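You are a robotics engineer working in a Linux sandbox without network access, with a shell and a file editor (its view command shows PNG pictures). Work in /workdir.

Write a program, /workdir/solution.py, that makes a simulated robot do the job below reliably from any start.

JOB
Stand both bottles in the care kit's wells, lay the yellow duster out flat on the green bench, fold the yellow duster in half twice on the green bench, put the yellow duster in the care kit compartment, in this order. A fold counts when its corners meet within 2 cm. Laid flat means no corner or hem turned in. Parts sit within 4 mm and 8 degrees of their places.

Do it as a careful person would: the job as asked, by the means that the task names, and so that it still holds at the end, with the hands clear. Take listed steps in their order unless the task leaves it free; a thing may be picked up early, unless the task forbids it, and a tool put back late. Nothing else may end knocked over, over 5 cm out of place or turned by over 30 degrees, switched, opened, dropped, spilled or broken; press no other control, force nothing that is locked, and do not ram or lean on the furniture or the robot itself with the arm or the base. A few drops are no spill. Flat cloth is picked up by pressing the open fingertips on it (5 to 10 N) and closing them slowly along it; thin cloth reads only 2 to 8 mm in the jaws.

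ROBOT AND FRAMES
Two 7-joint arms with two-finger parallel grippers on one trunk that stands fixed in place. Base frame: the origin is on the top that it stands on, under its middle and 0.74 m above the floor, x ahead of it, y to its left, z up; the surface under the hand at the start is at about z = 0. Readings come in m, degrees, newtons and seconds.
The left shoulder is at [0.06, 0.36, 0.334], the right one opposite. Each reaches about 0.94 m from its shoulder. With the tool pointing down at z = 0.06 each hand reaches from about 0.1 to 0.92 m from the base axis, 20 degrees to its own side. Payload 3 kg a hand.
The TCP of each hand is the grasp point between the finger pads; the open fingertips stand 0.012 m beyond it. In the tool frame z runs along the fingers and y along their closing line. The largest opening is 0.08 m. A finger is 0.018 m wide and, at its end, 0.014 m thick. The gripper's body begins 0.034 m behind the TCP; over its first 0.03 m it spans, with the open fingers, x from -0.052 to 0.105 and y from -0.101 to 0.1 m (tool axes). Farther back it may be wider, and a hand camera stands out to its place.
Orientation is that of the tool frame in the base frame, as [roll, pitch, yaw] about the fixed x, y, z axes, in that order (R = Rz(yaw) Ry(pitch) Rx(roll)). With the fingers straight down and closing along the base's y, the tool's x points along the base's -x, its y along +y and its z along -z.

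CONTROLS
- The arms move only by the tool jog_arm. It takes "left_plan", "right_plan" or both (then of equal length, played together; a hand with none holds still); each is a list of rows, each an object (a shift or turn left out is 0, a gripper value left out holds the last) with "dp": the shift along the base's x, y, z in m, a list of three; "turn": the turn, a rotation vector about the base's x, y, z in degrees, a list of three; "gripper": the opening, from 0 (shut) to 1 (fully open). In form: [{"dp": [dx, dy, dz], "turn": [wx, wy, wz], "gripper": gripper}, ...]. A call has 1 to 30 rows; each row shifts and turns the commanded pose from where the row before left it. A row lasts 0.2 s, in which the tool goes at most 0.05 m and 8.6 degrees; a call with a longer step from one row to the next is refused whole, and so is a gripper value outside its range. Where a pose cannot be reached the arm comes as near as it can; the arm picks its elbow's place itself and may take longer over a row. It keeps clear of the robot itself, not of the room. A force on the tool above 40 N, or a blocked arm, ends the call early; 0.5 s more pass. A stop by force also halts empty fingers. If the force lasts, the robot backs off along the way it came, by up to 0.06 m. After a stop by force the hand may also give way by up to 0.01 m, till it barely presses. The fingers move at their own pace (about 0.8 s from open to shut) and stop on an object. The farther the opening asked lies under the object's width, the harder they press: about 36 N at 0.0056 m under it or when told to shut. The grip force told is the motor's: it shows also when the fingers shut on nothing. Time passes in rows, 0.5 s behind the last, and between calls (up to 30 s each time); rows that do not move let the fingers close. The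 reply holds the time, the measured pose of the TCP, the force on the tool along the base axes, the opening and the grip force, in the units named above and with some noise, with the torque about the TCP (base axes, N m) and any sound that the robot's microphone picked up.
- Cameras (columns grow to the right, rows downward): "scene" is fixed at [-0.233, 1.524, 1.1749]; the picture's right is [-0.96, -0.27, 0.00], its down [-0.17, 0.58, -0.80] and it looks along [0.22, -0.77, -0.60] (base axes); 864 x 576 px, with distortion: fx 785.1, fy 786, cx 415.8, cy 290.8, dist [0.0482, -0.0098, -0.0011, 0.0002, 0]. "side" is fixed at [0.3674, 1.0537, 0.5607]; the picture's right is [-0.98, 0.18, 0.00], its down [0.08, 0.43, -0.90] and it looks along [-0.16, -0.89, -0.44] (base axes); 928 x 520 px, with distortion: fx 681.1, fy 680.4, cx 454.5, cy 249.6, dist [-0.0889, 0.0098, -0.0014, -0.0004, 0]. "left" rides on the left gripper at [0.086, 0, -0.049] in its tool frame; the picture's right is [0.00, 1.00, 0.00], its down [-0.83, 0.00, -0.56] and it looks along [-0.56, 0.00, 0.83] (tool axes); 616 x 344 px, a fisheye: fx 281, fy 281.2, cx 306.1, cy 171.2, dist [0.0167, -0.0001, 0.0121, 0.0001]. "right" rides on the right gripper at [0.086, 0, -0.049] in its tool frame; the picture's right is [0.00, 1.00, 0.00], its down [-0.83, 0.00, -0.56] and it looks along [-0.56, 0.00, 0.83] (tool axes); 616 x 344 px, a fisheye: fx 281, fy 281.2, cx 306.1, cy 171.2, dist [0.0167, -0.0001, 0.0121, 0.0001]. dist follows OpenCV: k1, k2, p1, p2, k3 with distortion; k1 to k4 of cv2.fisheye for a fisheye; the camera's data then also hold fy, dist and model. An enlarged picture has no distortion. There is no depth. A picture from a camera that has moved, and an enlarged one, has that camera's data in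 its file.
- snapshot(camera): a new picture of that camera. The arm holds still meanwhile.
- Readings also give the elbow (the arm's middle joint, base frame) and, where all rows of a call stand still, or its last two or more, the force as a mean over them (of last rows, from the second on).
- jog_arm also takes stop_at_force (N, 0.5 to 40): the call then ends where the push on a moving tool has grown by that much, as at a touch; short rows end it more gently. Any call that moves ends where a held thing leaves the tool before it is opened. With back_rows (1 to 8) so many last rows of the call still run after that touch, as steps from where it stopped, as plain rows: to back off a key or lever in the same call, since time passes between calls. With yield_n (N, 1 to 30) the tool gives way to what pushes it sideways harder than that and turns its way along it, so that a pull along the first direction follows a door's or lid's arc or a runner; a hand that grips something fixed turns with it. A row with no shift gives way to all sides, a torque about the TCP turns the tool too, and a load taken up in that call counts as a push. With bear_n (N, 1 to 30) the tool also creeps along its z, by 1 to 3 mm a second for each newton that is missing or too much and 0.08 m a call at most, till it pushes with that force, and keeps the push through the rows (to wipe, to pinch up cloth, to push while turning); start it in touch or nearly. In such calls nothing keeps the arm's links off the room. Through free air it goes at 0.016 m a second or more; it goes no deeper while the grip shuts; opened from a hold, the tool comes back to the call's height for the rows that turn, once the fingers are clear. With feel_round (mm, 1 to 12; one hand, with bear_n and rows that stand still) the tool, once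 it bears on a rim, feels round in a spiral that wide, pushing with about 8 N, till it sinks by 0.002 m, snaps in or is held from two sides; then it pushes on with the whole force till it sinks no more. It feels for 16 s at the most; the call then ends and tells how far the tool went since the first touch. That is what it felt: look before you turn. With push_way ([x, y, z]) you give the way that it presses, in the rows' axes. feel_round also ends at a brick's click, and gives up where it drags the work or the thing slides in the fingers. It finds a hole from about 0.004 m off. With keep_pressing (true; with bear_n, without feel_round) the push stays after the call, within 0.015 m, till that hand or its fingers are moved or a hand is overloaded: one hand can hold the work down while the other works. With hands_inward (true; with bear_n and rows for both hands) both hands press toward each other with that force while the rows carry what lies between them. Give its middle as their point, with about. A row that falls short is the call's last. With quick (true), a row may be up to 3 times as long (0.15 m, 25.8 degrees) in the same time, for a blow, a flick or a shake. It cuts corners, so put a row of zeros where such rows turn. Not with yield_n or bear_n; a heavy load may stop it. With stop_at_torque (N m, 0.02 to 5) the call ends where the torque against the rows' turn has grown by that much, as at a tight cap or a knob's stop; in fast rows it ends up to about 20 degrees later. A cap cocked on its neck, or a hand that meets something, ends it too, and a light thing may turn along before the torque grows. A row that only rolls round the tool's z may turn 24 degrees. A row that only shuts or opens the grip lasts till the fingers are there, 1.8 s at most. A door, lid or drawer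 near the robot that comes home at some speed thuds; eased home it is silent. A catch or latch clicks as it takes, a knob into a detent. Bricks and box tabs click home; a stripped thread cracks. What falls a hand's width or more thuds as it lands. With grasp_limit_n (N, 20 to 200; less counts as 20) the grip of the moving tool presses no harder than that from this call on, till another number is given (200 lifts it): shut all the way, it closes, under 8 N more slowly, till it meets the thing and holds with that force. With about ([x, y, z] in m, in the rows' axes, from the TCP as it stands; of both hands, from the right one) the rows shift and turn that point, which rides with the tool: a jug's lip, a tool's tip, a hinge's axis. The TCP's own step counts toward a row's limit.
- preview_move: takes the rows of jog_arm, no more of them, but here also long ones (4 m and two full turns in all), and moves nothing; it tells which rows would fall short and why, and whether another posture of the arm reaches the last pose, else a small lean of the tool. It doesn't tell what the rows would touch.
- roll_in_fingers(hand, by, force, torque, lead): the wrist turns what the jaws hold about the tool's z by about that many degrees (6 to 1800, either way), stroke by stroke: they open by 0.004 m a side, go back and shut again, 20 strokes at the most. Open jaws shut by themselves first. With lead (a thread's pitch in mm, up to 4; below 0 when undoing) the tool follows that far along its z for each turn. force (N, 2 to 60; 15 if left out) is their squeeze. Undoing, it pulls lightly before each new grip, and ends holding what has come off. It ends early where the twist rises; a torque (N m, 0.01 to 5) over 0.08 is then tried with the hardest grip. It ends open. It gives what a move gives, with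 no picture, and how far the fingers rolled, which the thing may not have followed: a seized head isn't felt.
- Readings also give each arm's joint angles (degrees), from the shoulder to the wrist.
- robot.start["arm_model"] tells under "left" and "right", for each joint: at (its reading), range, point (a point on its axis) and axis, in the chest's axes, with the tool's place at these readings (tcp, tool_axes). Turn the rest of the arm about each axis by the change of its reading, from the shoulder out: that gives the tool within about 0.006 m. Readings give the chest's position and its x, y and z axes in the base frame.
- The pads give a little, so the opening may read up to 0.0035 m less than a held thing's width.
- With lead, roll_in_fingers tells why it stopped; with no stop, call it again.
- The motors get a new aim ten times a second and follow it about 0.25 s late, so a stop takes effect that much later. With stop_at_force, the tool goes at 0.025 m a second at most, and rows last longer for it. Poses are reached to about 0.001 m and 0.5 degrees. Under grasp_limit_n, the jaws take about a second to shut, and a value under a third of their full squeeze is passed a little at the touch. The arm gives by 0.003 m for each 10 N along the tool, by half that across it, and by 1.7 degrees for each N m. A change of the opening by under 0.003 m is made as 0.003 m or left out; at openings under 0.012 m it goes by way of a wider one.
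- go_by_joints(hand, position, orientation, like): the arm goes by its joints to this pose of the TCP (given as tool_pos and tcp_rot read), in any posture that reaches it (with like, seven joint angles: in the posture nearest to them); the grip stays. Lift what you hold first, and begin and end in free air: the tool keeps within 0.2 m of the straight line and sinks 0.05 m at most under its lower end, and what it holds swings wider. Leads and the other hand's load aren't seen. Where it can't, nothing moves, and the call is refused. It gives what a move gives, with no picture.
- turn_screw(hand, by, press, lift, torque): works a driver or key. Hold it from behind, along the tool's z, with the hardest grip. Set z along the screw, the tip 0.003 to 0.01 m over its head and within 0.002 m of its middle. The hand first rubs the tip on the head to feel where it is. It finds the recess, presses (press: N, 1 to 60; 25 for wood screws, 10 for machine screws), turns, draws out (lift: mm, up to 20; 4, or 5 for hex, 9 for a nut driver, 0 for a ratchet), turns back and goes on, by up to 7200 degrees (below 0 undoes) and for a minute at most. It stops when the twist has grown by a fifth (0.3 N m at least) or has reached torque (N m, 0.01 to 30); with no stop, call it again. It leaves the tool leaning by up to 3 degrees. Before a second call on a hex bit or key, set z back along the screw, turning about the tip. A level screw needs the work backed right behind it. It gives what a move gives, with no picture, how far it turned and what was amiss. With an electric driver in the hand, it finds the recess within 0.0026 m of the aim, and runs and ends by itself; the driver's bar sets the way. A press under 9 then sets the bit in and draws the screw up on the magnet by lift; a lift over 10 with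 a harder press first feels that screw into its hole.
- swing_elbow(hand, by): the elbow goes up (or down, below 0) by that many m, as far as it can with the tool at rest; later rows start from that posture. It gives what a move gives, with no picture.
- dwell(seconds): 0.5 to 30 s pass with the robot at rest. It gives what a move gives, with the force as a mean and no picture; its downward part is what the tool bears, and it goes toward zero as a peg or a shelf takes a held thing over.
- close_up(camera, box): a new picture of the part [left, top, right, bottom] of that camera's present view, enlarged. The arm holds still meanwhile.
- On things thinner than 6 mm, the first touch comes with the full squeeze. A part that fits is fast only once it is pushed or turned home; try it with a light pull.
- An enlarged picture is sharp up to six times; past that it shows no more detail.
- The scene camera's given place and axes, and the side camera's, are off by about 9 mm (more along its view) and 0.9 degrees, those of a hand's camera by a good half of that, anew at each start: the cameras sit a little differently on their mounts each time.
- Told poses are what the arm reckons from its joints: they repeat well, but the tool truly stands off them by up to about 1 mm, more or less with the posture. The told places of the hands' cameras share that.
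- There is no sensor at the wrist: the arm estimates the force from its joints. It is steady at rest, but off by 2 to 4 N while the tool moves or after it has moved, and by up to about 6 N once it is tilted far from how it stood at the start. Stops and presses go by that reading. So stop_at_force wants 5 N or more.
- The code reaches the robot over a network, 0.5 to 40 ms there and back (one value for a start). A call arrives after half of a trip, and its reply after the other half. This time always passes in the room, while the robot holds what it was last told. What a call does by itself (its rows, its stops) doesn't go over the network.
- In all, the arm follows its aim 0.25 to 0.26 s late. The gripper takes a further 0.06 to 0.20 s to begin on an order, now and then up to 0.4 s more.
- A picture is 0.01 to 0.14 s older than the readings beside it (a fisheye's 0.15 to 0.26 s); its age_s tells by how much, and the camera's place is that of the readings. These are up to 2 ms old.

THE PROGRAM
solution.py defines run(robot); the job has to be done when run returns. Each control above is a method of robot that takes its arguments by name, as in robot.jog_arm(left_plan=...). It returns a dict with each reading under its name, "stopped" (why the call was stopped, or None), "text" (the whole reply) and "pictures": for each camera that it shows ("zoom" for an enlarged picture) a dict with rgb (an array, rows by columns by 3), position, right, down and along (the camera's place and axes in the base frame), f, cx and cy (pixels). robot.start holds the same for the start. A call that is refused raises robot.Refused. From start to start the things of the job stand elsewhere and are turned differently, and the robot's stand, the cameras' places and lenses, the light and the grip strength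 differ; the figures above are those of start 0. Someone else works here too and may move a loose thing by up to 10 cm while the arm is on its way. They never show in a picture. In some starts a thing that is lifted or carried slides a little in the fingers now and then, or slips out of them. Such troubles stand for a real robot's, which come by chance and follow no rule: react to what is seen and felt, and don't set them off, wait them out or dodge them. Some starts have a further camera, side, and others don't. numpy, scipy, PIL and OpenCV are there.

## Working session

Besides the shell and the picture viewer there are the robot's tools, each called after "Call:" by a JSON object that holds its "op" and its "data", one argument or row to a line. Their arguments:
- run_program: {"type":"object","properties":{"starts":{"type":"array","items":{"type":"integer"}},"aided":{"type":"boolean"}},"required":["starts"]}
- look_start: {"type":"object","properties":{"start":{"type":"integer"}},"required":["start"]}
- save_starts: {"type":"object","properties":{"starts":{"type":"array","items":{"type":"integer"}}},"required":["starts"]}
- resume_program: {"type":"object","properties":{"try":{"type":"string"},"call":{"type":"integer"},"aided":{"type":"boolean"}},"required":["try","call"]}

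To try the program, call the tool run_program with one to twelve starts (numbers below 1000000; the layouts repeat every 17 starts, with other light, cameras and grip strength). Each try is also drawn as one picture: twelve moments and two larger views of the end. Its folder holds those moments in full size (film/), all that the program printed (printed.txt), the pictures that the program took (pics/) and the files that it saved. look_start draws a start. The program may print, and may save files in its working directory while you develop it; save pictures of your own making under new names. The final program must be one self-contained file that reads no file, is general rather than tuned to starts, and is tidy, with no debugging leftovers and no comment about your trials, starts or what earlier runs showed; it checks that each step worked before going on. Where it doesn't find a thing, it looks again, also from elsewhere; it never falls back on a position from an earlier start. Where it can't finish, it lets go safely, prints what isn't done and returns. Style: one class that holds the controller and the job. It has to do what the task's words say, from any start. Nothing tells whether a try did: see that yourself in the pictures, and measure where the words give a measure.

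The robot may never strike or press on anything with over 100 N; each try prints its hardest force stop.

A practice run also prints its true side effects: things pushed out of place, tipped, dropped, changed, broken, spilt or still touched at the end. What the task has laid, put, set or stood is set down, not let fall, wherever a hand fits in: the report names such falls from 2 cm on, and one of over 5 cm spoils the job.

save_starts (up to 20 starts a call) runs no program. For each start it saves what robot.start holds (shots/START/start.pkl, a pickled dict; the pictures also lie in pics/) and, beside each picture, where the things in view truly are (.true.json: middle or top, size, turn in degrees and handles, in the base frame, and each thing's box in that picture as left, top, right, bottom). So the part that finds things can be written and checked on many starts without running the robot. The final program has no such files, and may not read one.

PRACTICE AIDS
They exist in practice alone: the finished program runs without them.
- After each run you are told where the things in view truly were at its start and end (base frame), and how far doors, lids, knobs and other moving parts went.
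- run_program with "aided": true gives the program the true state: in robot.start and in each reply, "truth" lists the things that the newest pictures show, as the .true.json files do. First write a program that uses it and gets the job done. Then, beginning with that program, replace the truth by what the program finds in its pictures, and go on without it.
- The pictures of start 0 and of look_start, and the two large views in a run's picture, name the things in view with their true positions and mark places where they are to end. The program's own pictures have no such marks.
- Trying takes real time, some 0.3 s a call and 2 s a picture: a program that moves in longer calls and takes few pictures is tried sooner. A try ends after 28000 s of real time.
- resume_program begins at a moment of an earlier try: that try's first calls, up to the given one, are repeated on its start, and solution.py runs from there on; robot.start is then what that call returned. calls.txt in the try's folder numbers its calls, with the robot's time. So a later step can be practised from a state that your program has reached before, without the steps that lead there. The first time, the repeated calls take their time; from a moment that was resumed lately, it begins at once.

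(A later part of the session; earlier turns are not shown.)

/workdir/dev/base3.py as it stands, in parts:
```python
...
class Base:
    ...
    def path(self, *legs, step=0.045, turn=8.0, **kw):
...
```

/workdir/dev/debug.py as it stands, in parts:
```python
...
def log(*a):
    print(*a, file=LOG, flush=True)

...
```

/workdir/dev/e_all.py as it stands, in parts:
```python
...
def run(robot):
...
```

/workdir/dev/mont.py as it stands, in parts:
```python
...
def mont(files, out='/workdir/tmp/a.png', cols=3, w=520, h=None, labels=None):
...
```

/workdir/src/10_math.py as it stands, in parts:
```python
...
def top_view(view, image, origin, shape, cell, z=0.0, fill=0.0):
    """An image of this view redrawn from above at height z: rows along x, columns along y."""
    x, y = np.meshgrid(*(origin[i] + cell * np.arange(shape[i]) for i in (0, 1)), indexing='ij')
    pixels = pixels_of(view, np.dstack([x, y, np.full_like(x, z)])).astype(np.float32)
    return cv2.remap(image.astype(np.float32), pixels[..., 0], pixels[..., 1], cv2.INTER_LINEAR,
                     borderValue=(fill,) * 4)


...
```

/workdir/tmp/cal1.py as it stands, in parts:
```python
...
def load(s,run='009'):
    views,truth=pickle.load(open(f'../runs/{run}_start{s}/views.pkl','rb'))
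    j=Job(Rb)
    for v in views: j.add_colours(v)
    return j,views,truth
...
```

View /workdir/tmp/a.png

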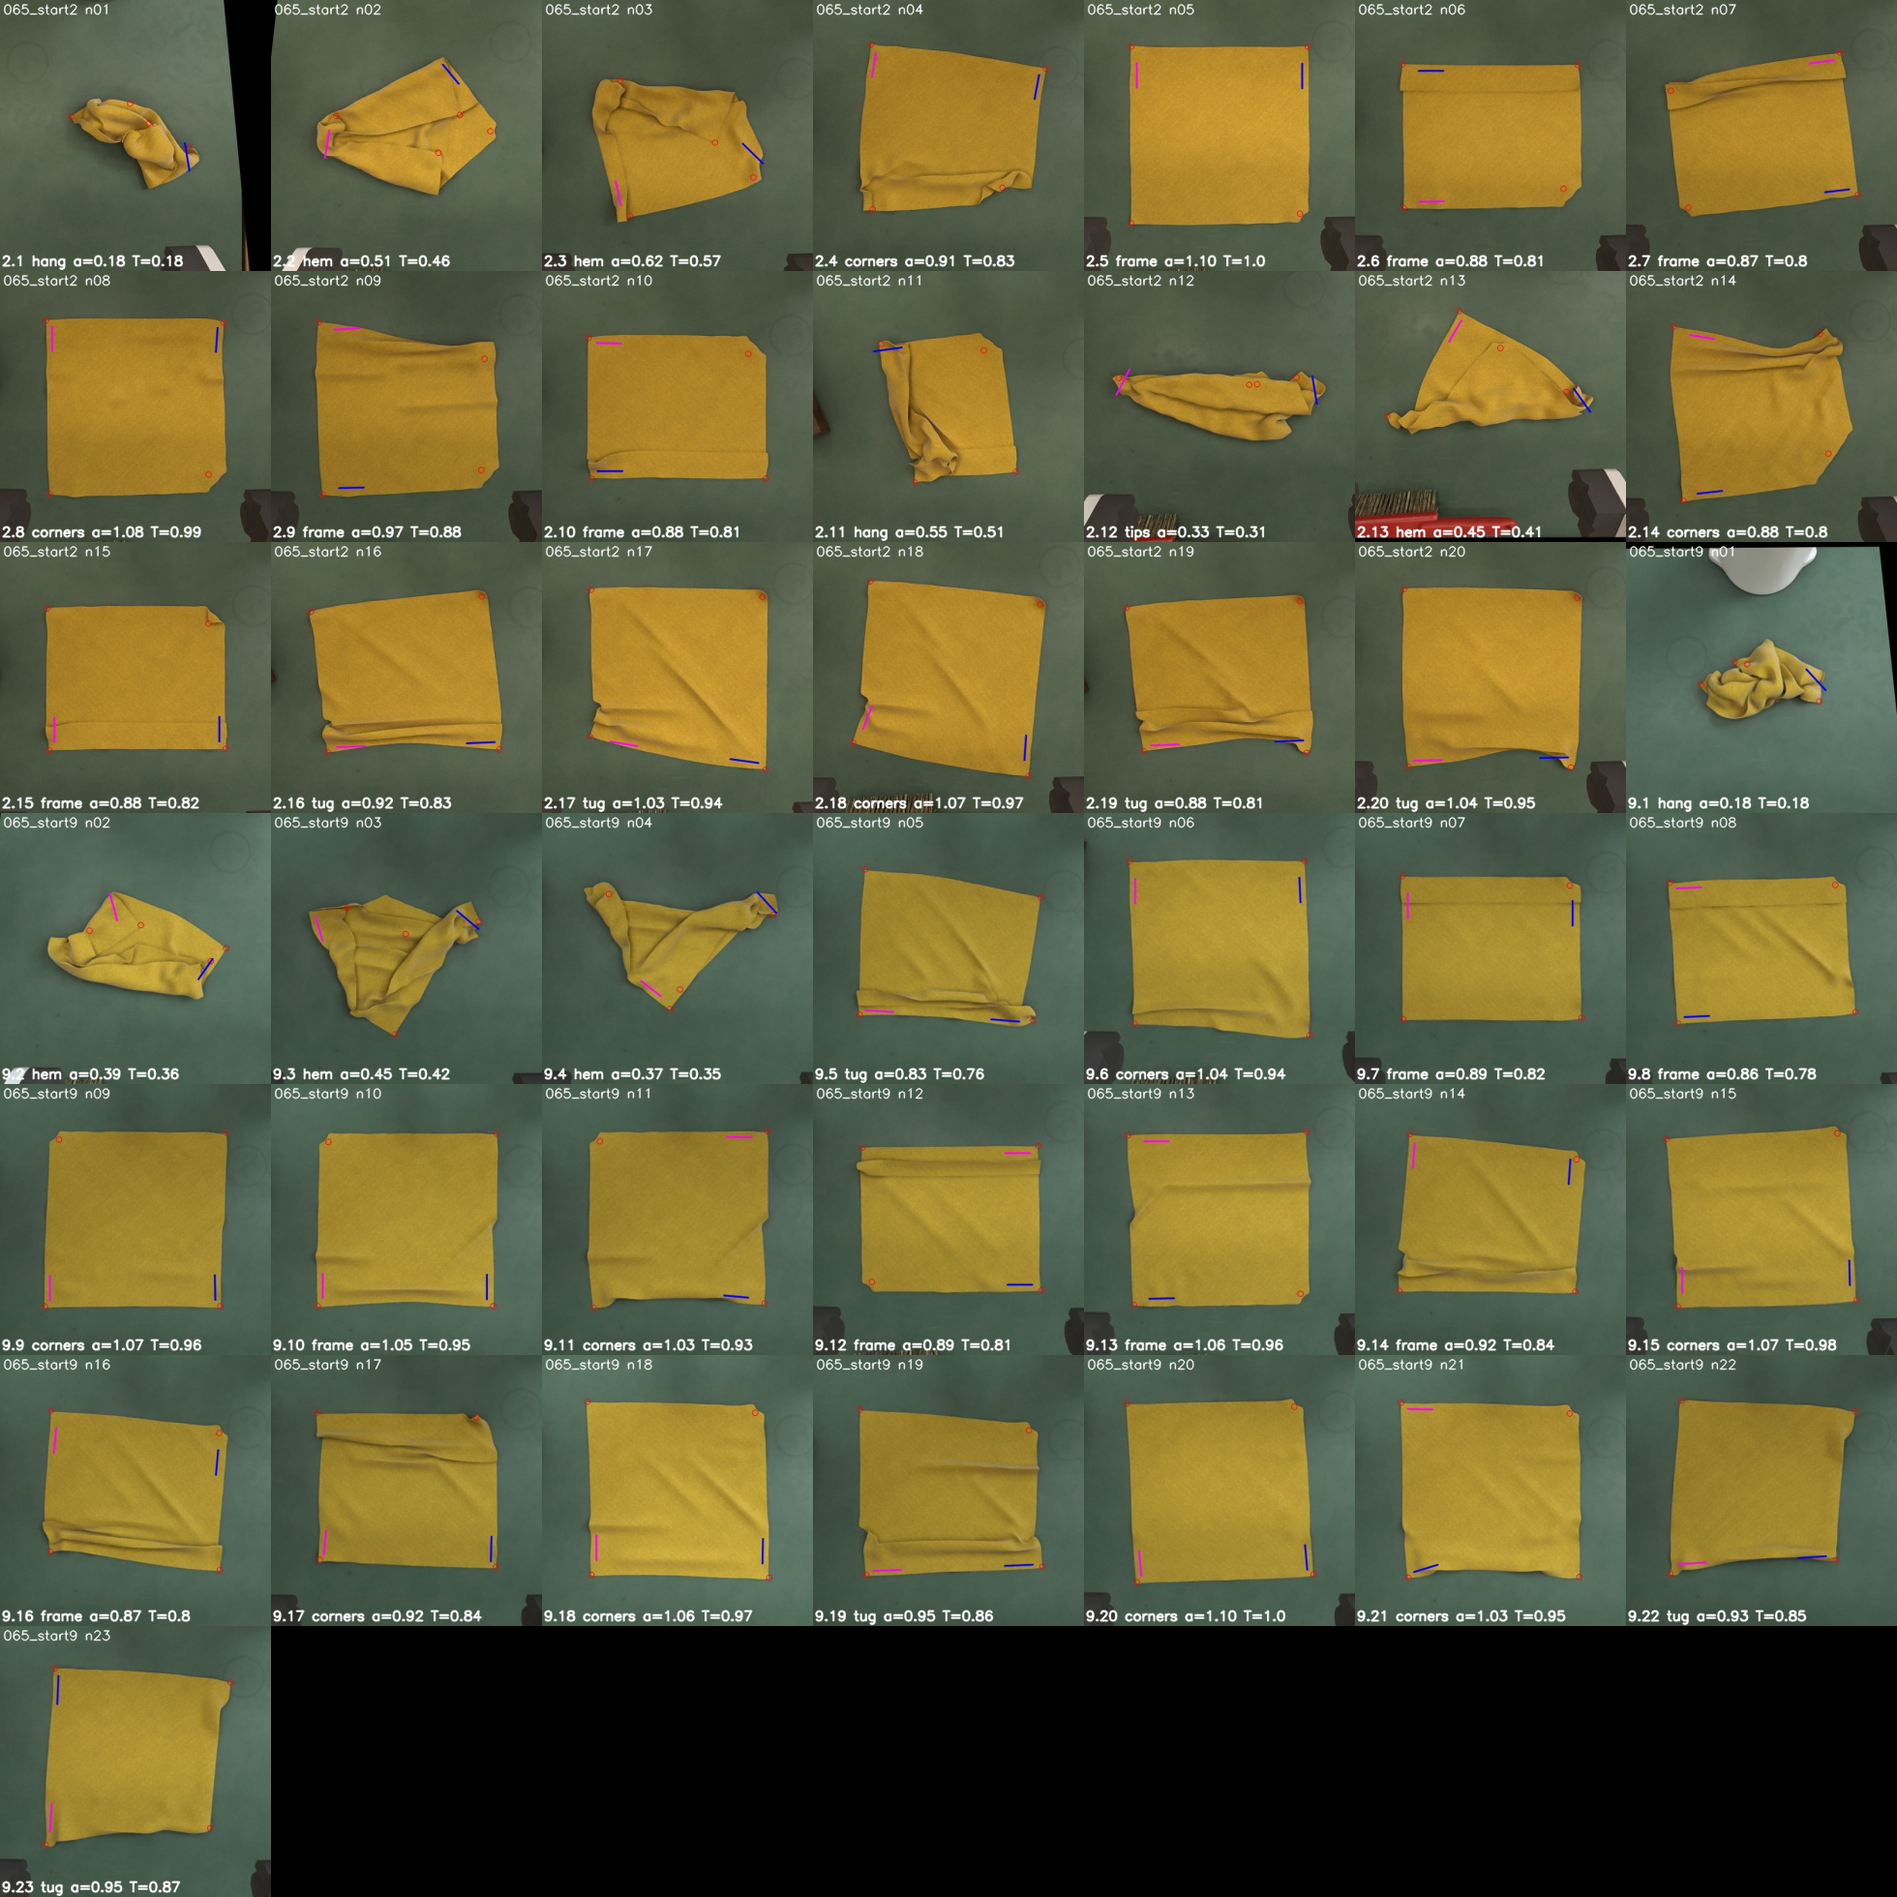

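```bash
cd /workdir; python3 - <<'E'
import subprocess,re
fs=[]
for s in (0,3,4,5,6,7):
    L=[l.split() for l in open(f'runs/065_start{s}/log.txt') if l.startswith('RES note')]
    k=[int(w[2]) for w in L if w[3]=='fold1'][0]
    for n in (k,k+1,k+3): fs.append(f'runs/065_start{s}/n{n:02d}.jpg')
subprocess.run(['python3','dev/mont.py','6','330',*fs])
E
cat dev/mont.py
```

```text
import sys, glob, cv2, numpy as np, os
def mont(files, out='/workdir/tmp/a.png', cols=3, w=520, h=None, labels=None):
    ims = []
    for i, f in enumerate(files):
        im = cv2.imread(f) if isinstance(f, str) else f
        s = w / im.shape[1]
        if h: s = min(s, h / im.shape[0])
        im = cv2.resize(im, None, fx=s, fy=s, interpolation=cv2.INTER_AREA if s < 1 else cv2.INTER_CUBIC)
        lab = labels[i] if labels else ((f.split('/')[-3] if 'runs' in f and f.count('/') >= 3 else f.split('/')[-2])[-12:] + ' ' + os.path.basename(f)[:-4] if isinstance(f, str) else '')
        cv2.putText(im, lab, (3, 14), 0, 0.45, (255, 255, 255), 1, cv2.LINE_AA)
        ims.append(im)
    rows = []
    for i in range(0, len(ims), cols):
        r = ims[i:i + cols]; H = max(m.shape[0] for m in r)
        row = np.zeros((H, w * cols, 3), np.uint8)
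        for j, m in enumerate(r): row[:m.shape[0], j * w:j * w + m.shape[1]] = m[:, :w]
        rows.append(row)
    cv2.imwrite(out, np.vstack(rows))
if __name__ == '__main__':
    a = sys.argv[1:]
    cols, w = int(a[0]), int(a[1])
    mont([f for g in a[2:] for f in sorted(glob.glob(g))], cols=cols, w=w, h=w)
```

View /workdir/tmp/a.png

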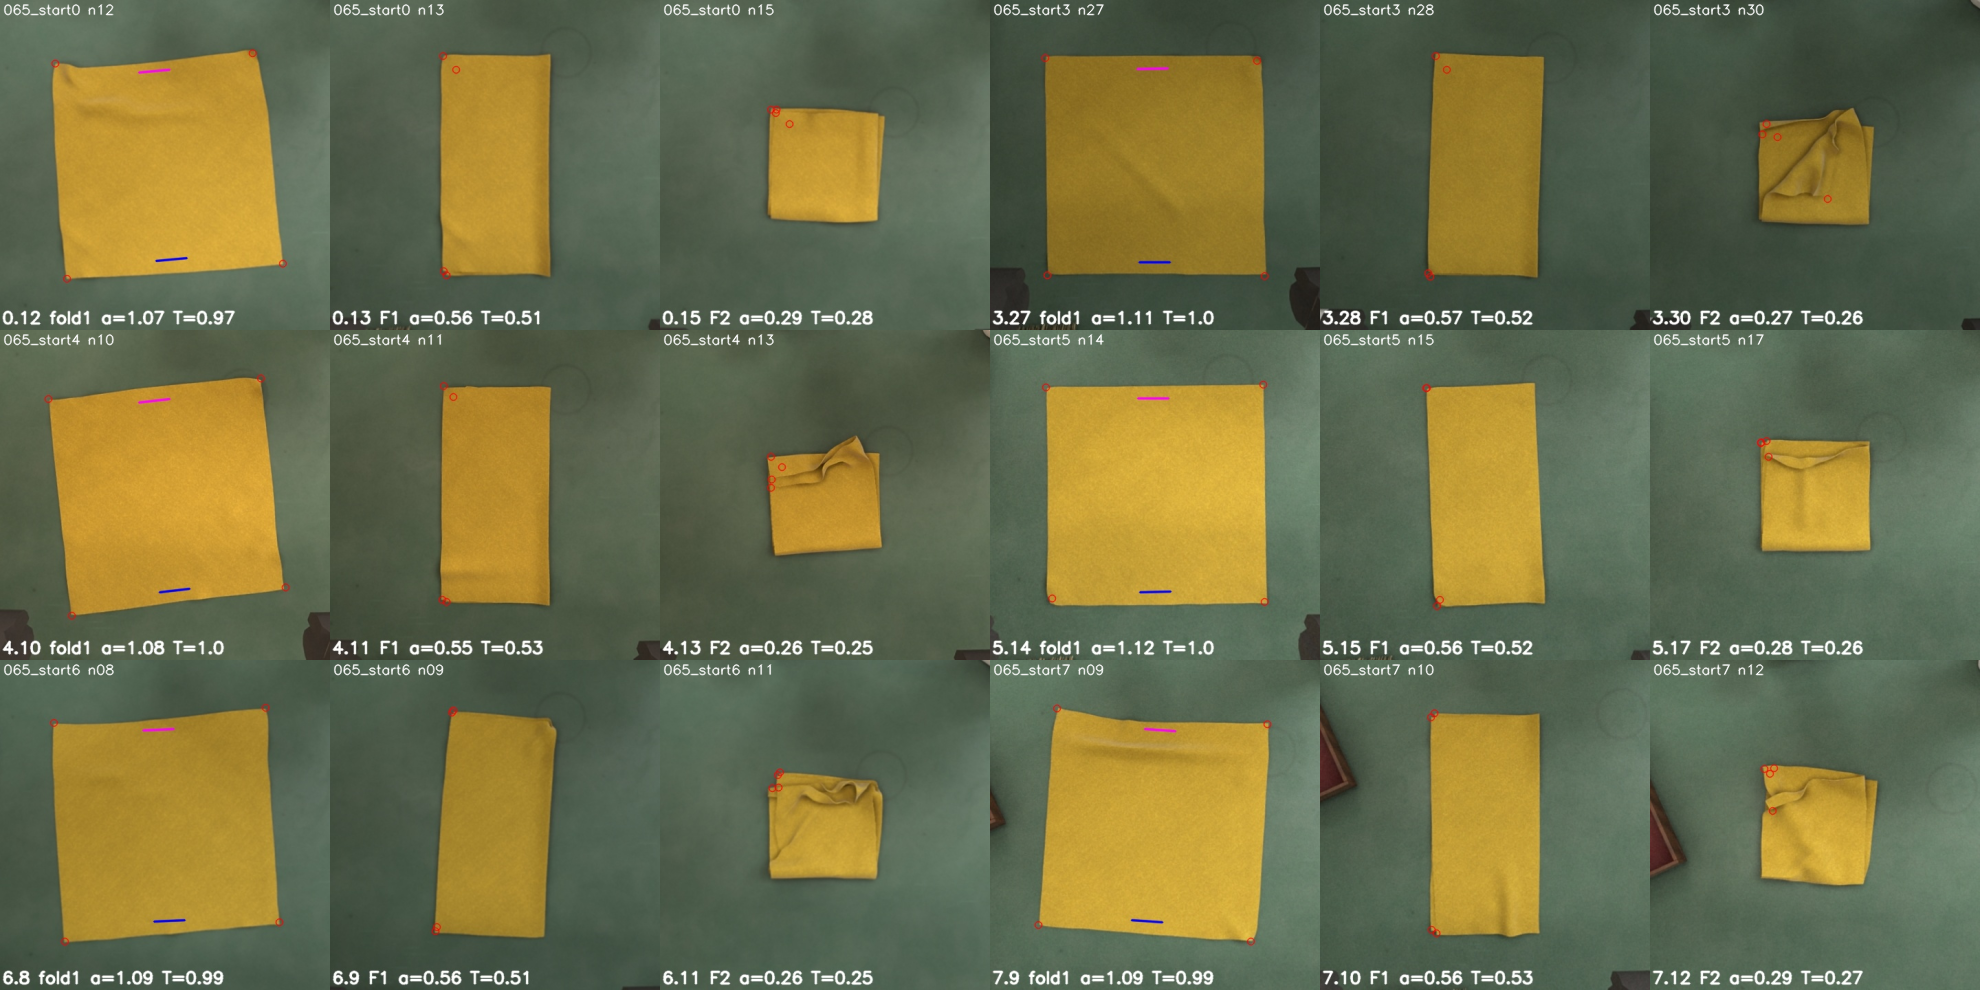

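```bash
cd /workdir; cat tmp/off.py; cat > tmp/ear.py <<'E'
import sys,pickle,numpy as np,cv2
sys.path.insert(0,'dev'); from mont import mont
exec(open('src/00_head.py').read()+open('src/10_math.py').read())
ims=[];labs=[]
for a in sys.argv[1:]:
    s,n,k=map(int,a.split('.'))
    d=pickle.load(open(f'runs/065_start{s}/n{n:02d}.pkl','rb')); v=d['view']; C=np.array(d['truth']['own_corners'])
    c=C[k]; o=c[:2]-0.04; cell=0.00025
    im=np.clip(top_view(v,v['rgb'],o,(320,320),cell,0.002),0,255).astype(np.uint8)[...,::-1].copy()
    cv2.circle(im,(160,160),4,(0,0,255),1)
    ims.append(im); labs.append(f'{a} z={c[2]}')
mont(ims,cols=6,w=320,labels=labs)
E
python3 - <<'E'
import pickle,numpy as np
for s,ns in ((2,(4,5,6,7,8,9,10,15,16,17)),(9,(6,7,8,9,13,20,21,22)),(0,(11,12,13)),(3,(25,26,27,28)),(4,(9,10,11)),(5,(14,15))):
    for n in ns:
        d=pickle.load(open(f'/workdir/runs/065_start{s}/n{n:02d}.pkl','rb')); C=np.array(d['truth']['own_corners'])
        print(s,n,C.tolist(),np.round(np.linalg.norm(C-np.roll(C,-1,0),axis=1),3))
E
```

```text
import sys,os,pickle,glob,time,numpy as np,cv2
os.chdir('/workdir/tmp'); sys.path[:0]=['/workdir','/workdir/dev']
import solution; from solution import *
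from fake import Fake
from mont import mont
def loadn(f):
    d=pickle.load(open(f,'rb')); sid=int(f.split('start')[1].split('/')[0])
    st=pickle.load(open(f'/workdir/shots/{sid if sid<20 else 0}/start.pkl','rb'))
    j=Job(Spy(Fake(st))); j.trailing=None
    j.kit,j.bottles,j.walls,j.room,j.camera_error,j.bench_colour=d['kit'],d['bottles'],d['walls'],d['room'].astype(np.float32),d['err'],d['bench']
    j.robot.truth['yellow duster']=d['truth']
    v=d['view']; j.add_colours(v); v['smooth'][v['hidden'],3]=0
    m=j.cloth_mask(v,0.001); o=max(cv2.findContours(m,cv2.RETR_EXTERNAL,cv2.CHAIN_APPROX_NONE)[0],key=len); o=MAP_ORIGIN+0.001*o[:,0,::-1]
    j.duster=j.described(v,o)
    j.aim={h:j.resting(h) for h in HANDS}
    for h in HANDS:
        j.robot.r.s[h+'_tool_pos']=j.aim[h][:3].tolist(); j.robot.r.s[h+'_tcp_rot']=rotation_of(j.aim[h]).as_euler('xyz',degrees=True).tolist()
    j.raise_elbows=lambda:None; j.duster_place=j.duster['middle']
    return j,j.duster,d
2 4 [[0.244, 0.204, 0.001], [0.455, 0.127, 0.001], [0.493, -0.103, 0.008], [0.201, -0.106, 0.001]] [0.225 0.233 0.292 0.313]
2 5 [[0.251, 0.181, 0.001], [0.547, 0.167, 0.001], [0.564, -0.132, 0.005], [0.251, -0.132, 0.001]] [0.296 0.3   0.313 0.313]
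2 6 [[0.25, 0.174, 0.001], [0.469, 0.148, 0.001], [0.503, -0.135, 0.005], [0.249, -0.138, 0.001]] [0.221 0.285 0.254 0.312]
2 7 [[0.499, 0.202, 0.001], [0.521, -0.098, 0.001], [0.314, -0.129, 0.001], [0.247, 0.171, 0.001]] [0.301 0.209 0.307 0.254]
2 8 [[0.257, 0.175, 0.001], [0.526, 0.148, 0.001], [0.561, -0.133, 0.001], [0.253, -0.14, 0.001]] [0.27  0.283 0.308 0.315]
2 9 [[0.319, 0.163, 0.001], [0.516, 0.157, 0.001], [0.56, -0.124, 0.001], [0.254, -0.131, 0.001]] [0.197 0.284 0.306 0.301]
2 10 [[0.246, -0.133, 0.001], [0.274, 0.15, 0.001], [0.495, 0.181, 0.001], [0.495, -0.128, 0.001]] [0.284 0.223 0.309 0.249]
2 15 [[0.496, 0.177, 0.001], [0.274, 0.147, 0.003], [0.247, -0.139, 0.001], [0.498, -0.136, 0.001]] [0.224 0.287 0.251 0.313]
2 16 [[0.493, 0.173, 0.002], [0.222, 0.142, 0.019], [0.249, -0.161, 0.001], [0.498, -0.132, 0.001]] [0.273 0.305 0.251 0.305]
2 17 [[0.571, 0.176, 0.001], [0.265, 0.171, 0.019], [0.252, -0.133, 0.001], [0.512, -0.135, 0.001]] [0.307 0.305 0.26  0.317]
9 6 [[0.576, 0.165, 0.001], [0.267, 0.156, 0.001], [0.268, -0.154, 0.002], [0.556, -0.145, 0.001]] [0.309 0.31  0.288 0.311]
9 7 [[0.501, 0.181, 0.001], [0.267, 0.16, 0.001], [0.25, -0.137, 0.001], [0.504, -0.135, 0.001]] [0.235 0.297 0.254 0.316]
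9 8 [[0.499, 0.19, 0.001], [0.274, 0.154, 0.001], [0.27, -0.139, 0.007], [0.519, -0.125, 0.001]] [0.228 0.293 0.249 0.316]
9 9 [[0.186, 0.19, 0.001], [0.198, -0.106, 0.001], [0.494, -0.131, 0.001], [0.493, 0.18, 0.001]] [0.296 0.297 0.311 0.307]
9 13 [[0.557, -0.13, 0.001], [0.537, 0.165, 0.001], [0.25, 0.176, 0.001], [0.256, -0.141, 0.001]] [0.296 0.287 0.317 0.301]
9 20 [[0.532, 0.181, 0.001], [0.235, 0.147, 0.001], [0.229, -0.149, 0.003], [0.546, -0.132, 0.001]] [0.299 0.296 0.317 0.313]
9 21 [[0.491, 0.177, 0.001], [0.201, 0.16, 0.001], [0.182, -0.139, 0.003], [0.492, -0.126, 0.001]] [0.29  0.3   0.31  0.303]
9 22 [[0.205, 0.199, 0.001], [0.186, -0.109, 0.001], [0.493, -0.129, 0.001], [0.469, 0.165, 0.001]] [0.309 0.308 0.295 0.266]
0 11 [[0.478, 0.22, 0.003], [0.249, 0.163, 0.001], [0.26, -0.123, 0.003], [0.533, -0.087, 0.001]] [0.236 0.286 0.275 0.312]
0 12 [[0.471, 0.197, 0.002], [0.165, 0.153, 0.012], [0.18, -0.134, 0.002], [0.493, -0.117, 0.001]] [0.309 0.288 0.313 0.315]
0 13 [[0.567, -0.047, 0.001], [0.268, -0.033, 0.001], [0.248, -0.052, 0.001], [0.561, -0.051, 0.002]] [0.299 0.028 0.313 0.007]
3 25 [[0.53, 0.212, 0.001], [0.233, 0.209, 0.001], [0.202, -0.087, 0.001], [0.511, -0.103, 0.001]] [0.297 0.298 0.309 0.316]
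3 26 [[0.494, 0.174, 0.001], [0.216, 0.137, 0.011], [0.249, -0.171, 0.001], [0.497, -0.141, 0.001]] [0.281 0.31  0.25  0.315]
3 27 [[0.572, 0.176, 0.001], [0.259, 0.165, 0.011], [0.255, -0.143, 0.001], [0.571, -0.14, 0.001]] [0.313 0.308 0.316 0.316]
3 28 [[0.557, -0.049, 0.001], [0.256, -0.025, 0.001], [0.236, -0.041, 0.004], [0.552, -0.052, 0.001]] [0.302 0.026 0.316 0.006]
4 9 [[0.458, 0.18, 0.001], [0.219, 0.182, 0.005], [0.204, -0.13, 0.001], [0.496, -0.13, 0.001]] [0.239 0.312 0.292 0.312]
4 10 [[0.527, 0.188, 0.003], [0.223, 0.152, 0.004], [0.253, -0.157, 0.001], [0.568, -0.123, 0.001]] [0.306 0.31  0.317 0.314]
4 11 [[0.555, -0.048, 0.001], [0.257, -0.038, 0.001], [0.241, -0.052, 0.001], [0.552, -0.054, 0.001]] [0.298 0.021 0.311 0.007]
5 14 [[0.566, 0.18, 0.004], [0.25, 0.178, 0.001], [0.254, -0.138, 0.001], [0.561, -0.129, 0.01]] [0.316 0.316 0.307 0.309]
5 15 [[0.572, -0.033, 0.001], [0.255, -0.048, 0.001], [0.255, -0.049, 0.003], [0.563, -0.029, 0.012]] [0.317 0.002 0.309 0.015]
```

```bash
cd /workdir; python3 tmp/ear.py 2.4.1 2.5.1 2.6.1 2.8.1 2.15.1 2.16.1 2.17.1 2.20.1 9.6.1 9.7.1 9.9.1 9.20.1 9.22.1 0.11.1 0.12.1 3.25.1 3.26.1 3.27.1 4.9.1 4.10.1 5.14.3 5.15.3 5.13.3 5.12.3
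```

```text
(no output)
```

View /workdir/tmp/a.png

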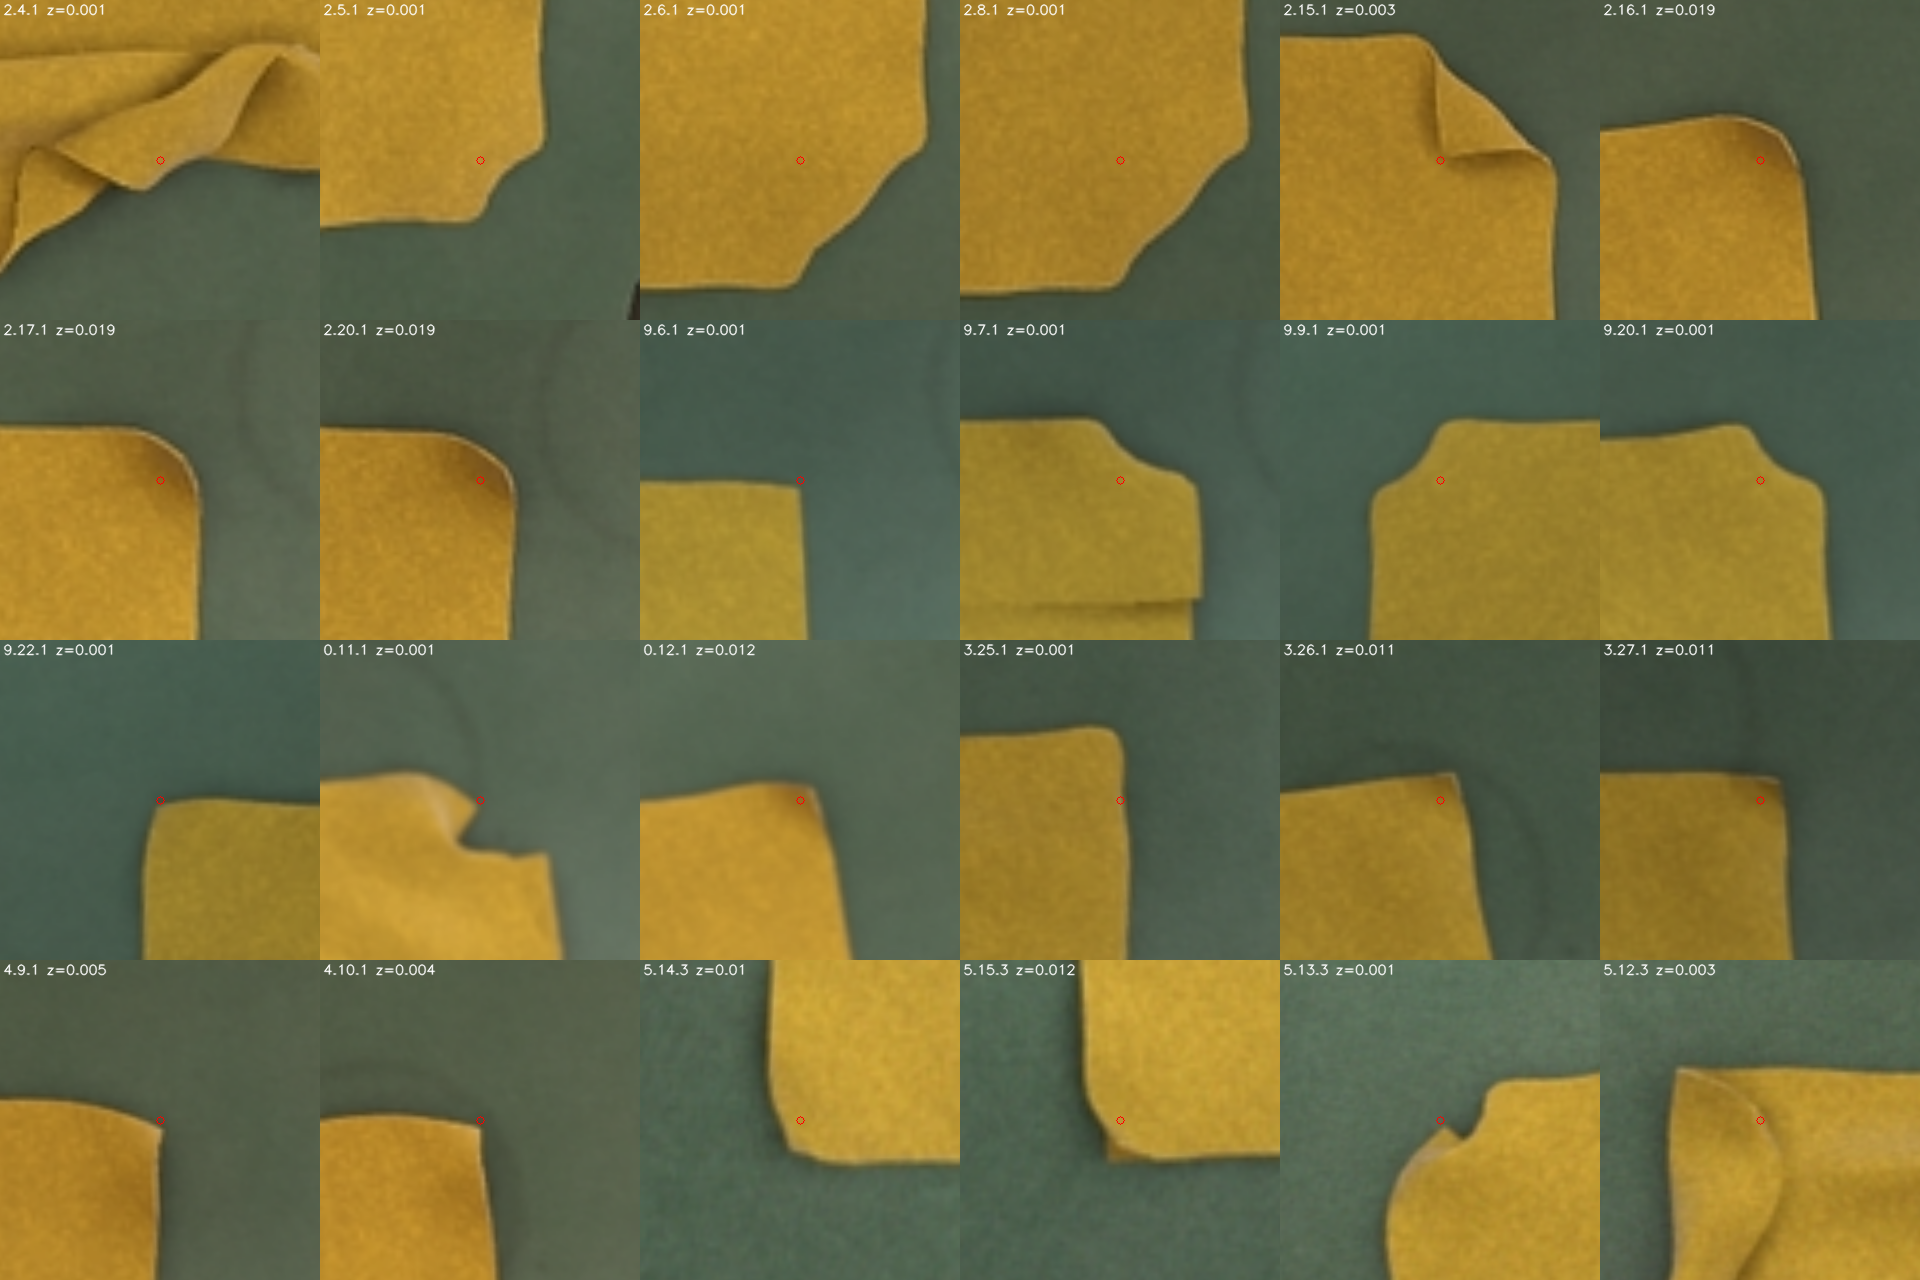

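```bash
cd /workdir; for n in 038 039 040 041 042 043 044 045; do stat -c "%n %w %y" runs/${n}_start13/solution.py runs/${n}_start13/film.png | cut -c1-110; tail -1 runs/${n}_start13/log.txt | cut -c1-80; done; python3 - <<'E'
import re,glob,subprocess
fs=[]
for s in (0,3,4,5,6,7):
    L=open(f'/workdir/runs/065_start{s}/log.txt').read().split('\n')
    i=[k for k,l in enumerate(L) if 'before wipe' in l][0]
    n=[int(re.search(r'#(\d+)',l)[1]) for l in L[:i] if 'close_up' in l][-1]
    print(s,n,[l[:200] for l in L[i-16:i] if 'RES pinch' in l or 'touch' in l or '!!' in l])
    fs.append(sorted(glob.glob(f'/workdir/runs/065_start{s}/pics/{n:03d}_zoom.png')+glob.glob(f'/workdir/runs/065_start{s}/pics/{n+1:03d}_zoom.png')))
print(fs)
print(sorted(glob.glob('/workdir/runs/065_start0/pics/*.png'))[-22:])
E
```

```text
runs/038_start13/solution.py 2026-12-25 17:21:54.530197251 +0000 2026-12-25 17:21:54.533446341 +0000
runs/038_start13/film.png 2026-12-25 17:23:47.482202015 +0000 1970-01-01 00:00:00.000000000 +0000
RES note 1 F2 0 0.275 0.25 call 24 rt 92
runs/039_start13/solution.py 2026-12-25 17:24:06.530202818 +0000 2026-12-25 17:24:06.533589065 +0000
runs/039_start13/film.png 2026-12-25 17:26:03.050207733 +0000 1970-01-01 00:00:00.000000000 +0000
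RES note 1 F2 0 0.269 0.25 call 24 rt 95
runs/040_start13/solution.py 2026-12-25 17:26:24.718208647 +0000 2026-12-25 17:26:24.723270356 +0000
runs/040_start13/film.png 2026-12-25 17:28:34.318214113 +0000 1970-01-01 00:00:00.000000000 +0000
RES note 1 F2 0 0.279 0.26 call 23 rt 108
runs/041_start13/solution.py 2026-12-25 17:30:07.946218062 +0000 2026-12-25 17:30:07.950470160 +0000
runs/041_start13/film.png 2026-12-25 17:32:12.354223309 +0000 1970-01-01 00:00:00.000000000 +0000
RES note 1 F2 0 0.276 0.25 call 23 rt 103
runs/042_start13/solution.py 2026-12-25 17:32:31.402224113 +0000 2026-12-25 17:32:31.408502529 +0000
runs/042_start13/film.png 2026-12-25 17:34:50.142229965 +0000 1970-01-01 00:00:00.000000000 +0000
RES note 1 F2 0 0.28 0.27 call 23 rt 115
runs/043_start13/solution.py 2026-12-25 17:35:11.938230884 +0000 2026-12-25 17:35:11.943400453 +0000
runs/043_start13/film.png 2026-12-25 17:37:34.550236899 +0000 1970-01-01 00:00:00.000000000 +0000
RES note 1 F2 0 0.286 0.27 call 24 rt 119
runs/044_start13/solution.py 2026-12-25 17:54:27.622279629 +0000 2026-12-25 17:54:27.626286791 +0000
runs/044_start13/film.png 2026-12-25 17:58:18.166289353 +0000 1970-01-01 00:00:00.000000000 +0000
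  #23 jog_arm rt=197 t=409.2 | r19 [0.3041, -0.4103, 0.0514] F=[1.7, -0.9, -0.4]
runs/045_start13/solution.py 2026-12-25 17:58:40.178290281 +0000 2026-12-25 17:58:40.184980125 +0000
runs/045_start13/film.png 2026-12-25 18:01:40.590297891 +0000 1970-01-01 00:00:00.000000000 +0000
  !! None ['right hand out of reach, approached as far as the arm can: row 3 (ro
0 302 ["RES pinch 0 {'left': (0.003, 35.9, array([  0.533,   0.079, -90.   , -18.   ,   0.048])), 'right': (0.0067, 27.1, array([  0.535,  -0.035,  90.273, -18.   ,   0.048]))}", "  !! stopped in row 6 (left hand): the force on the tool changed by as much as was asked; the commanded pose now lies on the row's line, as far along as the tool got [] q=[-0.4, 37.8, 27.0, 129.4, 4.1", "touch {'left': np.float64(0.0032)}", "RES pinch 1 {'left': (0.0041, 36.0, array([  0.533,   0.079, -90.   , -18.   ,   0.055]))}"]
3 604 ["RES pinch 0 {'left': (0.0028, 11.5, array([  0.523,   0.083, -91.819, -18.   ,   0.048])), 'right': (0.0028, 9.3, array([  0.522,  -0.034,  88.174, -18.   ,   0.048]))}", "  !! stopped in row 6 (left hand): the force on the tool changed by as much as was asked; the commanded pose now lies on the row's line, as far along as the tool got [] q=[-0.9, 37.0, 27.5, 131.1, 5.9", "  !! stopped in row 6 (right hand): the force on the tool changed by as much as was asked; the commanded pose now lies on the row's line, as far along as the tool got [] q=[-1.0, 36.9, 27.6, 131.2, 5.", "touch {'left': np.float64(0.0038), 'right': np.float64(0.0035)}", "RES pinch 1 {'left': (0.0046, 26.8, array([  0.523,   0.083, -91.819, -18.   ,   0.055])), 'right': (0.0115, 26.6, array([  0.522,  -0.034,  88.174, -18.   ,   0.055]))}"]
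4 263 ["  !! stopped in row 6 (left hand): the force on the tool changed by as much as was asked; the commanded pose now lies on the row's line, as far along as the tool got [] q=[-0.7, 37.4, 27.4, 131.0, 1.9", "touch {'left': np.float64(0.0032)}", "RES pinch 1 {'left': (0.0048, 8.8, array([  0.525,   0.078, -90.058, -18.   ,   0.055]))}"]
5 313 ["  !! stopped in row 6 (left hand): the force on the tool changed by as much as was asked; the commanded pose now lies on the row's line, as far along as the tool got [] q=[-0.8, 36.7, 26.1, 130.7, 9.8", "  !! stopped in row 6 (right hand): the force on the tool changed by as much as was asked; the commanded pose now lies on the row's line, as far along as the tool got [] q=[-0.9, 36.6, 26.2, 130.8, 9.", "touch {'left': np.float64(0.0032), 'right': np.float64(0.0038)}", "RES pinch 0 {'left': (0.0031, 21.0, array([  0.536,   0.098, -87.254, -18.   ,   0.048])), 'right': (0.0049, 13.3, array([  0.541,  -0.02 ,  92.043, -18.   ,   0.048]))}"]
6 241 ["touch {'left': np.float64(0.0035), 'right': np.float64(0.0025)}", "RES pinch 1 {'left': (0.0038, 12.2, array([  0.532,   0.08 , -93.385, -18.   ,   0.055])), 'right': (0.0023, 41.0, array([  0.526,  -0.036,  85.876, -18.   ,   0.055]))}", "touch {'right': np.float64(0.0026)}", "RES pinch 2 {'right': (0.0032, 40.9, array([  0.526,  -0.036,  85.876, -18.   ,   0.062]))}"]
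7 211 ["  !! stopped in row 6 (left hand): the force on the tool changed by as much as was asked; the commanded pose now lies on the row's line, as far along as the tool got [] q=[-1.1, 37.8, 27.3, 129.8, 4.0", "touch {'left': np.float64(0.0033), 'right': np.float64(0.0029)}", "RES pinch 1 {'left': (0.0044, 34.7, array([  0.533,   0.082, -90.179, -18.   ,   0.055])), 'right': (0.0061, 4.1, array([  0.532,  -0.033,  89.995, -18.   ,   0.055]))}"]
[[], [], [], [], [], []]
['/workdir/runs/065_start0/pics/046_zoom.png', '/workdir/runs/065_start0/pics/066_zoom.png', '/workdir/runs/065_start0/pics/082_zoom.png', '/workdir/runs/065_start0/pics/111_zoom.png', '/workdir/runs/065_start0/pics/157_zoom.png', '/workdir/runs/065_start0/pics/186_zoom.png', '/workdir/runs/065_start0/pics/200_zoom.png', '/workdir/runs/065_start0/pics/214_zoom.png', '/workdir/runs/065_start0/pics/251_zoom.png', '/workdir/runs/065_start0/pics/265_zoom.png', '/workdir/runs/065_start0/pics/291_zoom.png', '/workdir/runs/065_start0/pics/305_zoom.png', '/workdir/runs/065_start0/pics/330_zoom.png', '/workdir/runs/065_start0/pics/349_zoom.png', '/workdir/runs/065_start0/pics/369_zoom.png', '/workdir/runs/065_start0/pics/372_zoom.png', '/workdir/runs/065_start0/pics/385_zoom.png', '/workdir/runs/065_start0/pics/400_zoom.png', '/workdir/runs/065_start0/pics/410_zoom.png', '/workdir/runs/065_start0/pics/421_zoom.png', '/workdir/runs/065_start0/pics/431_zoom.png', '/workdir/runs/065_start0/pics/442_zoom.png']
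```

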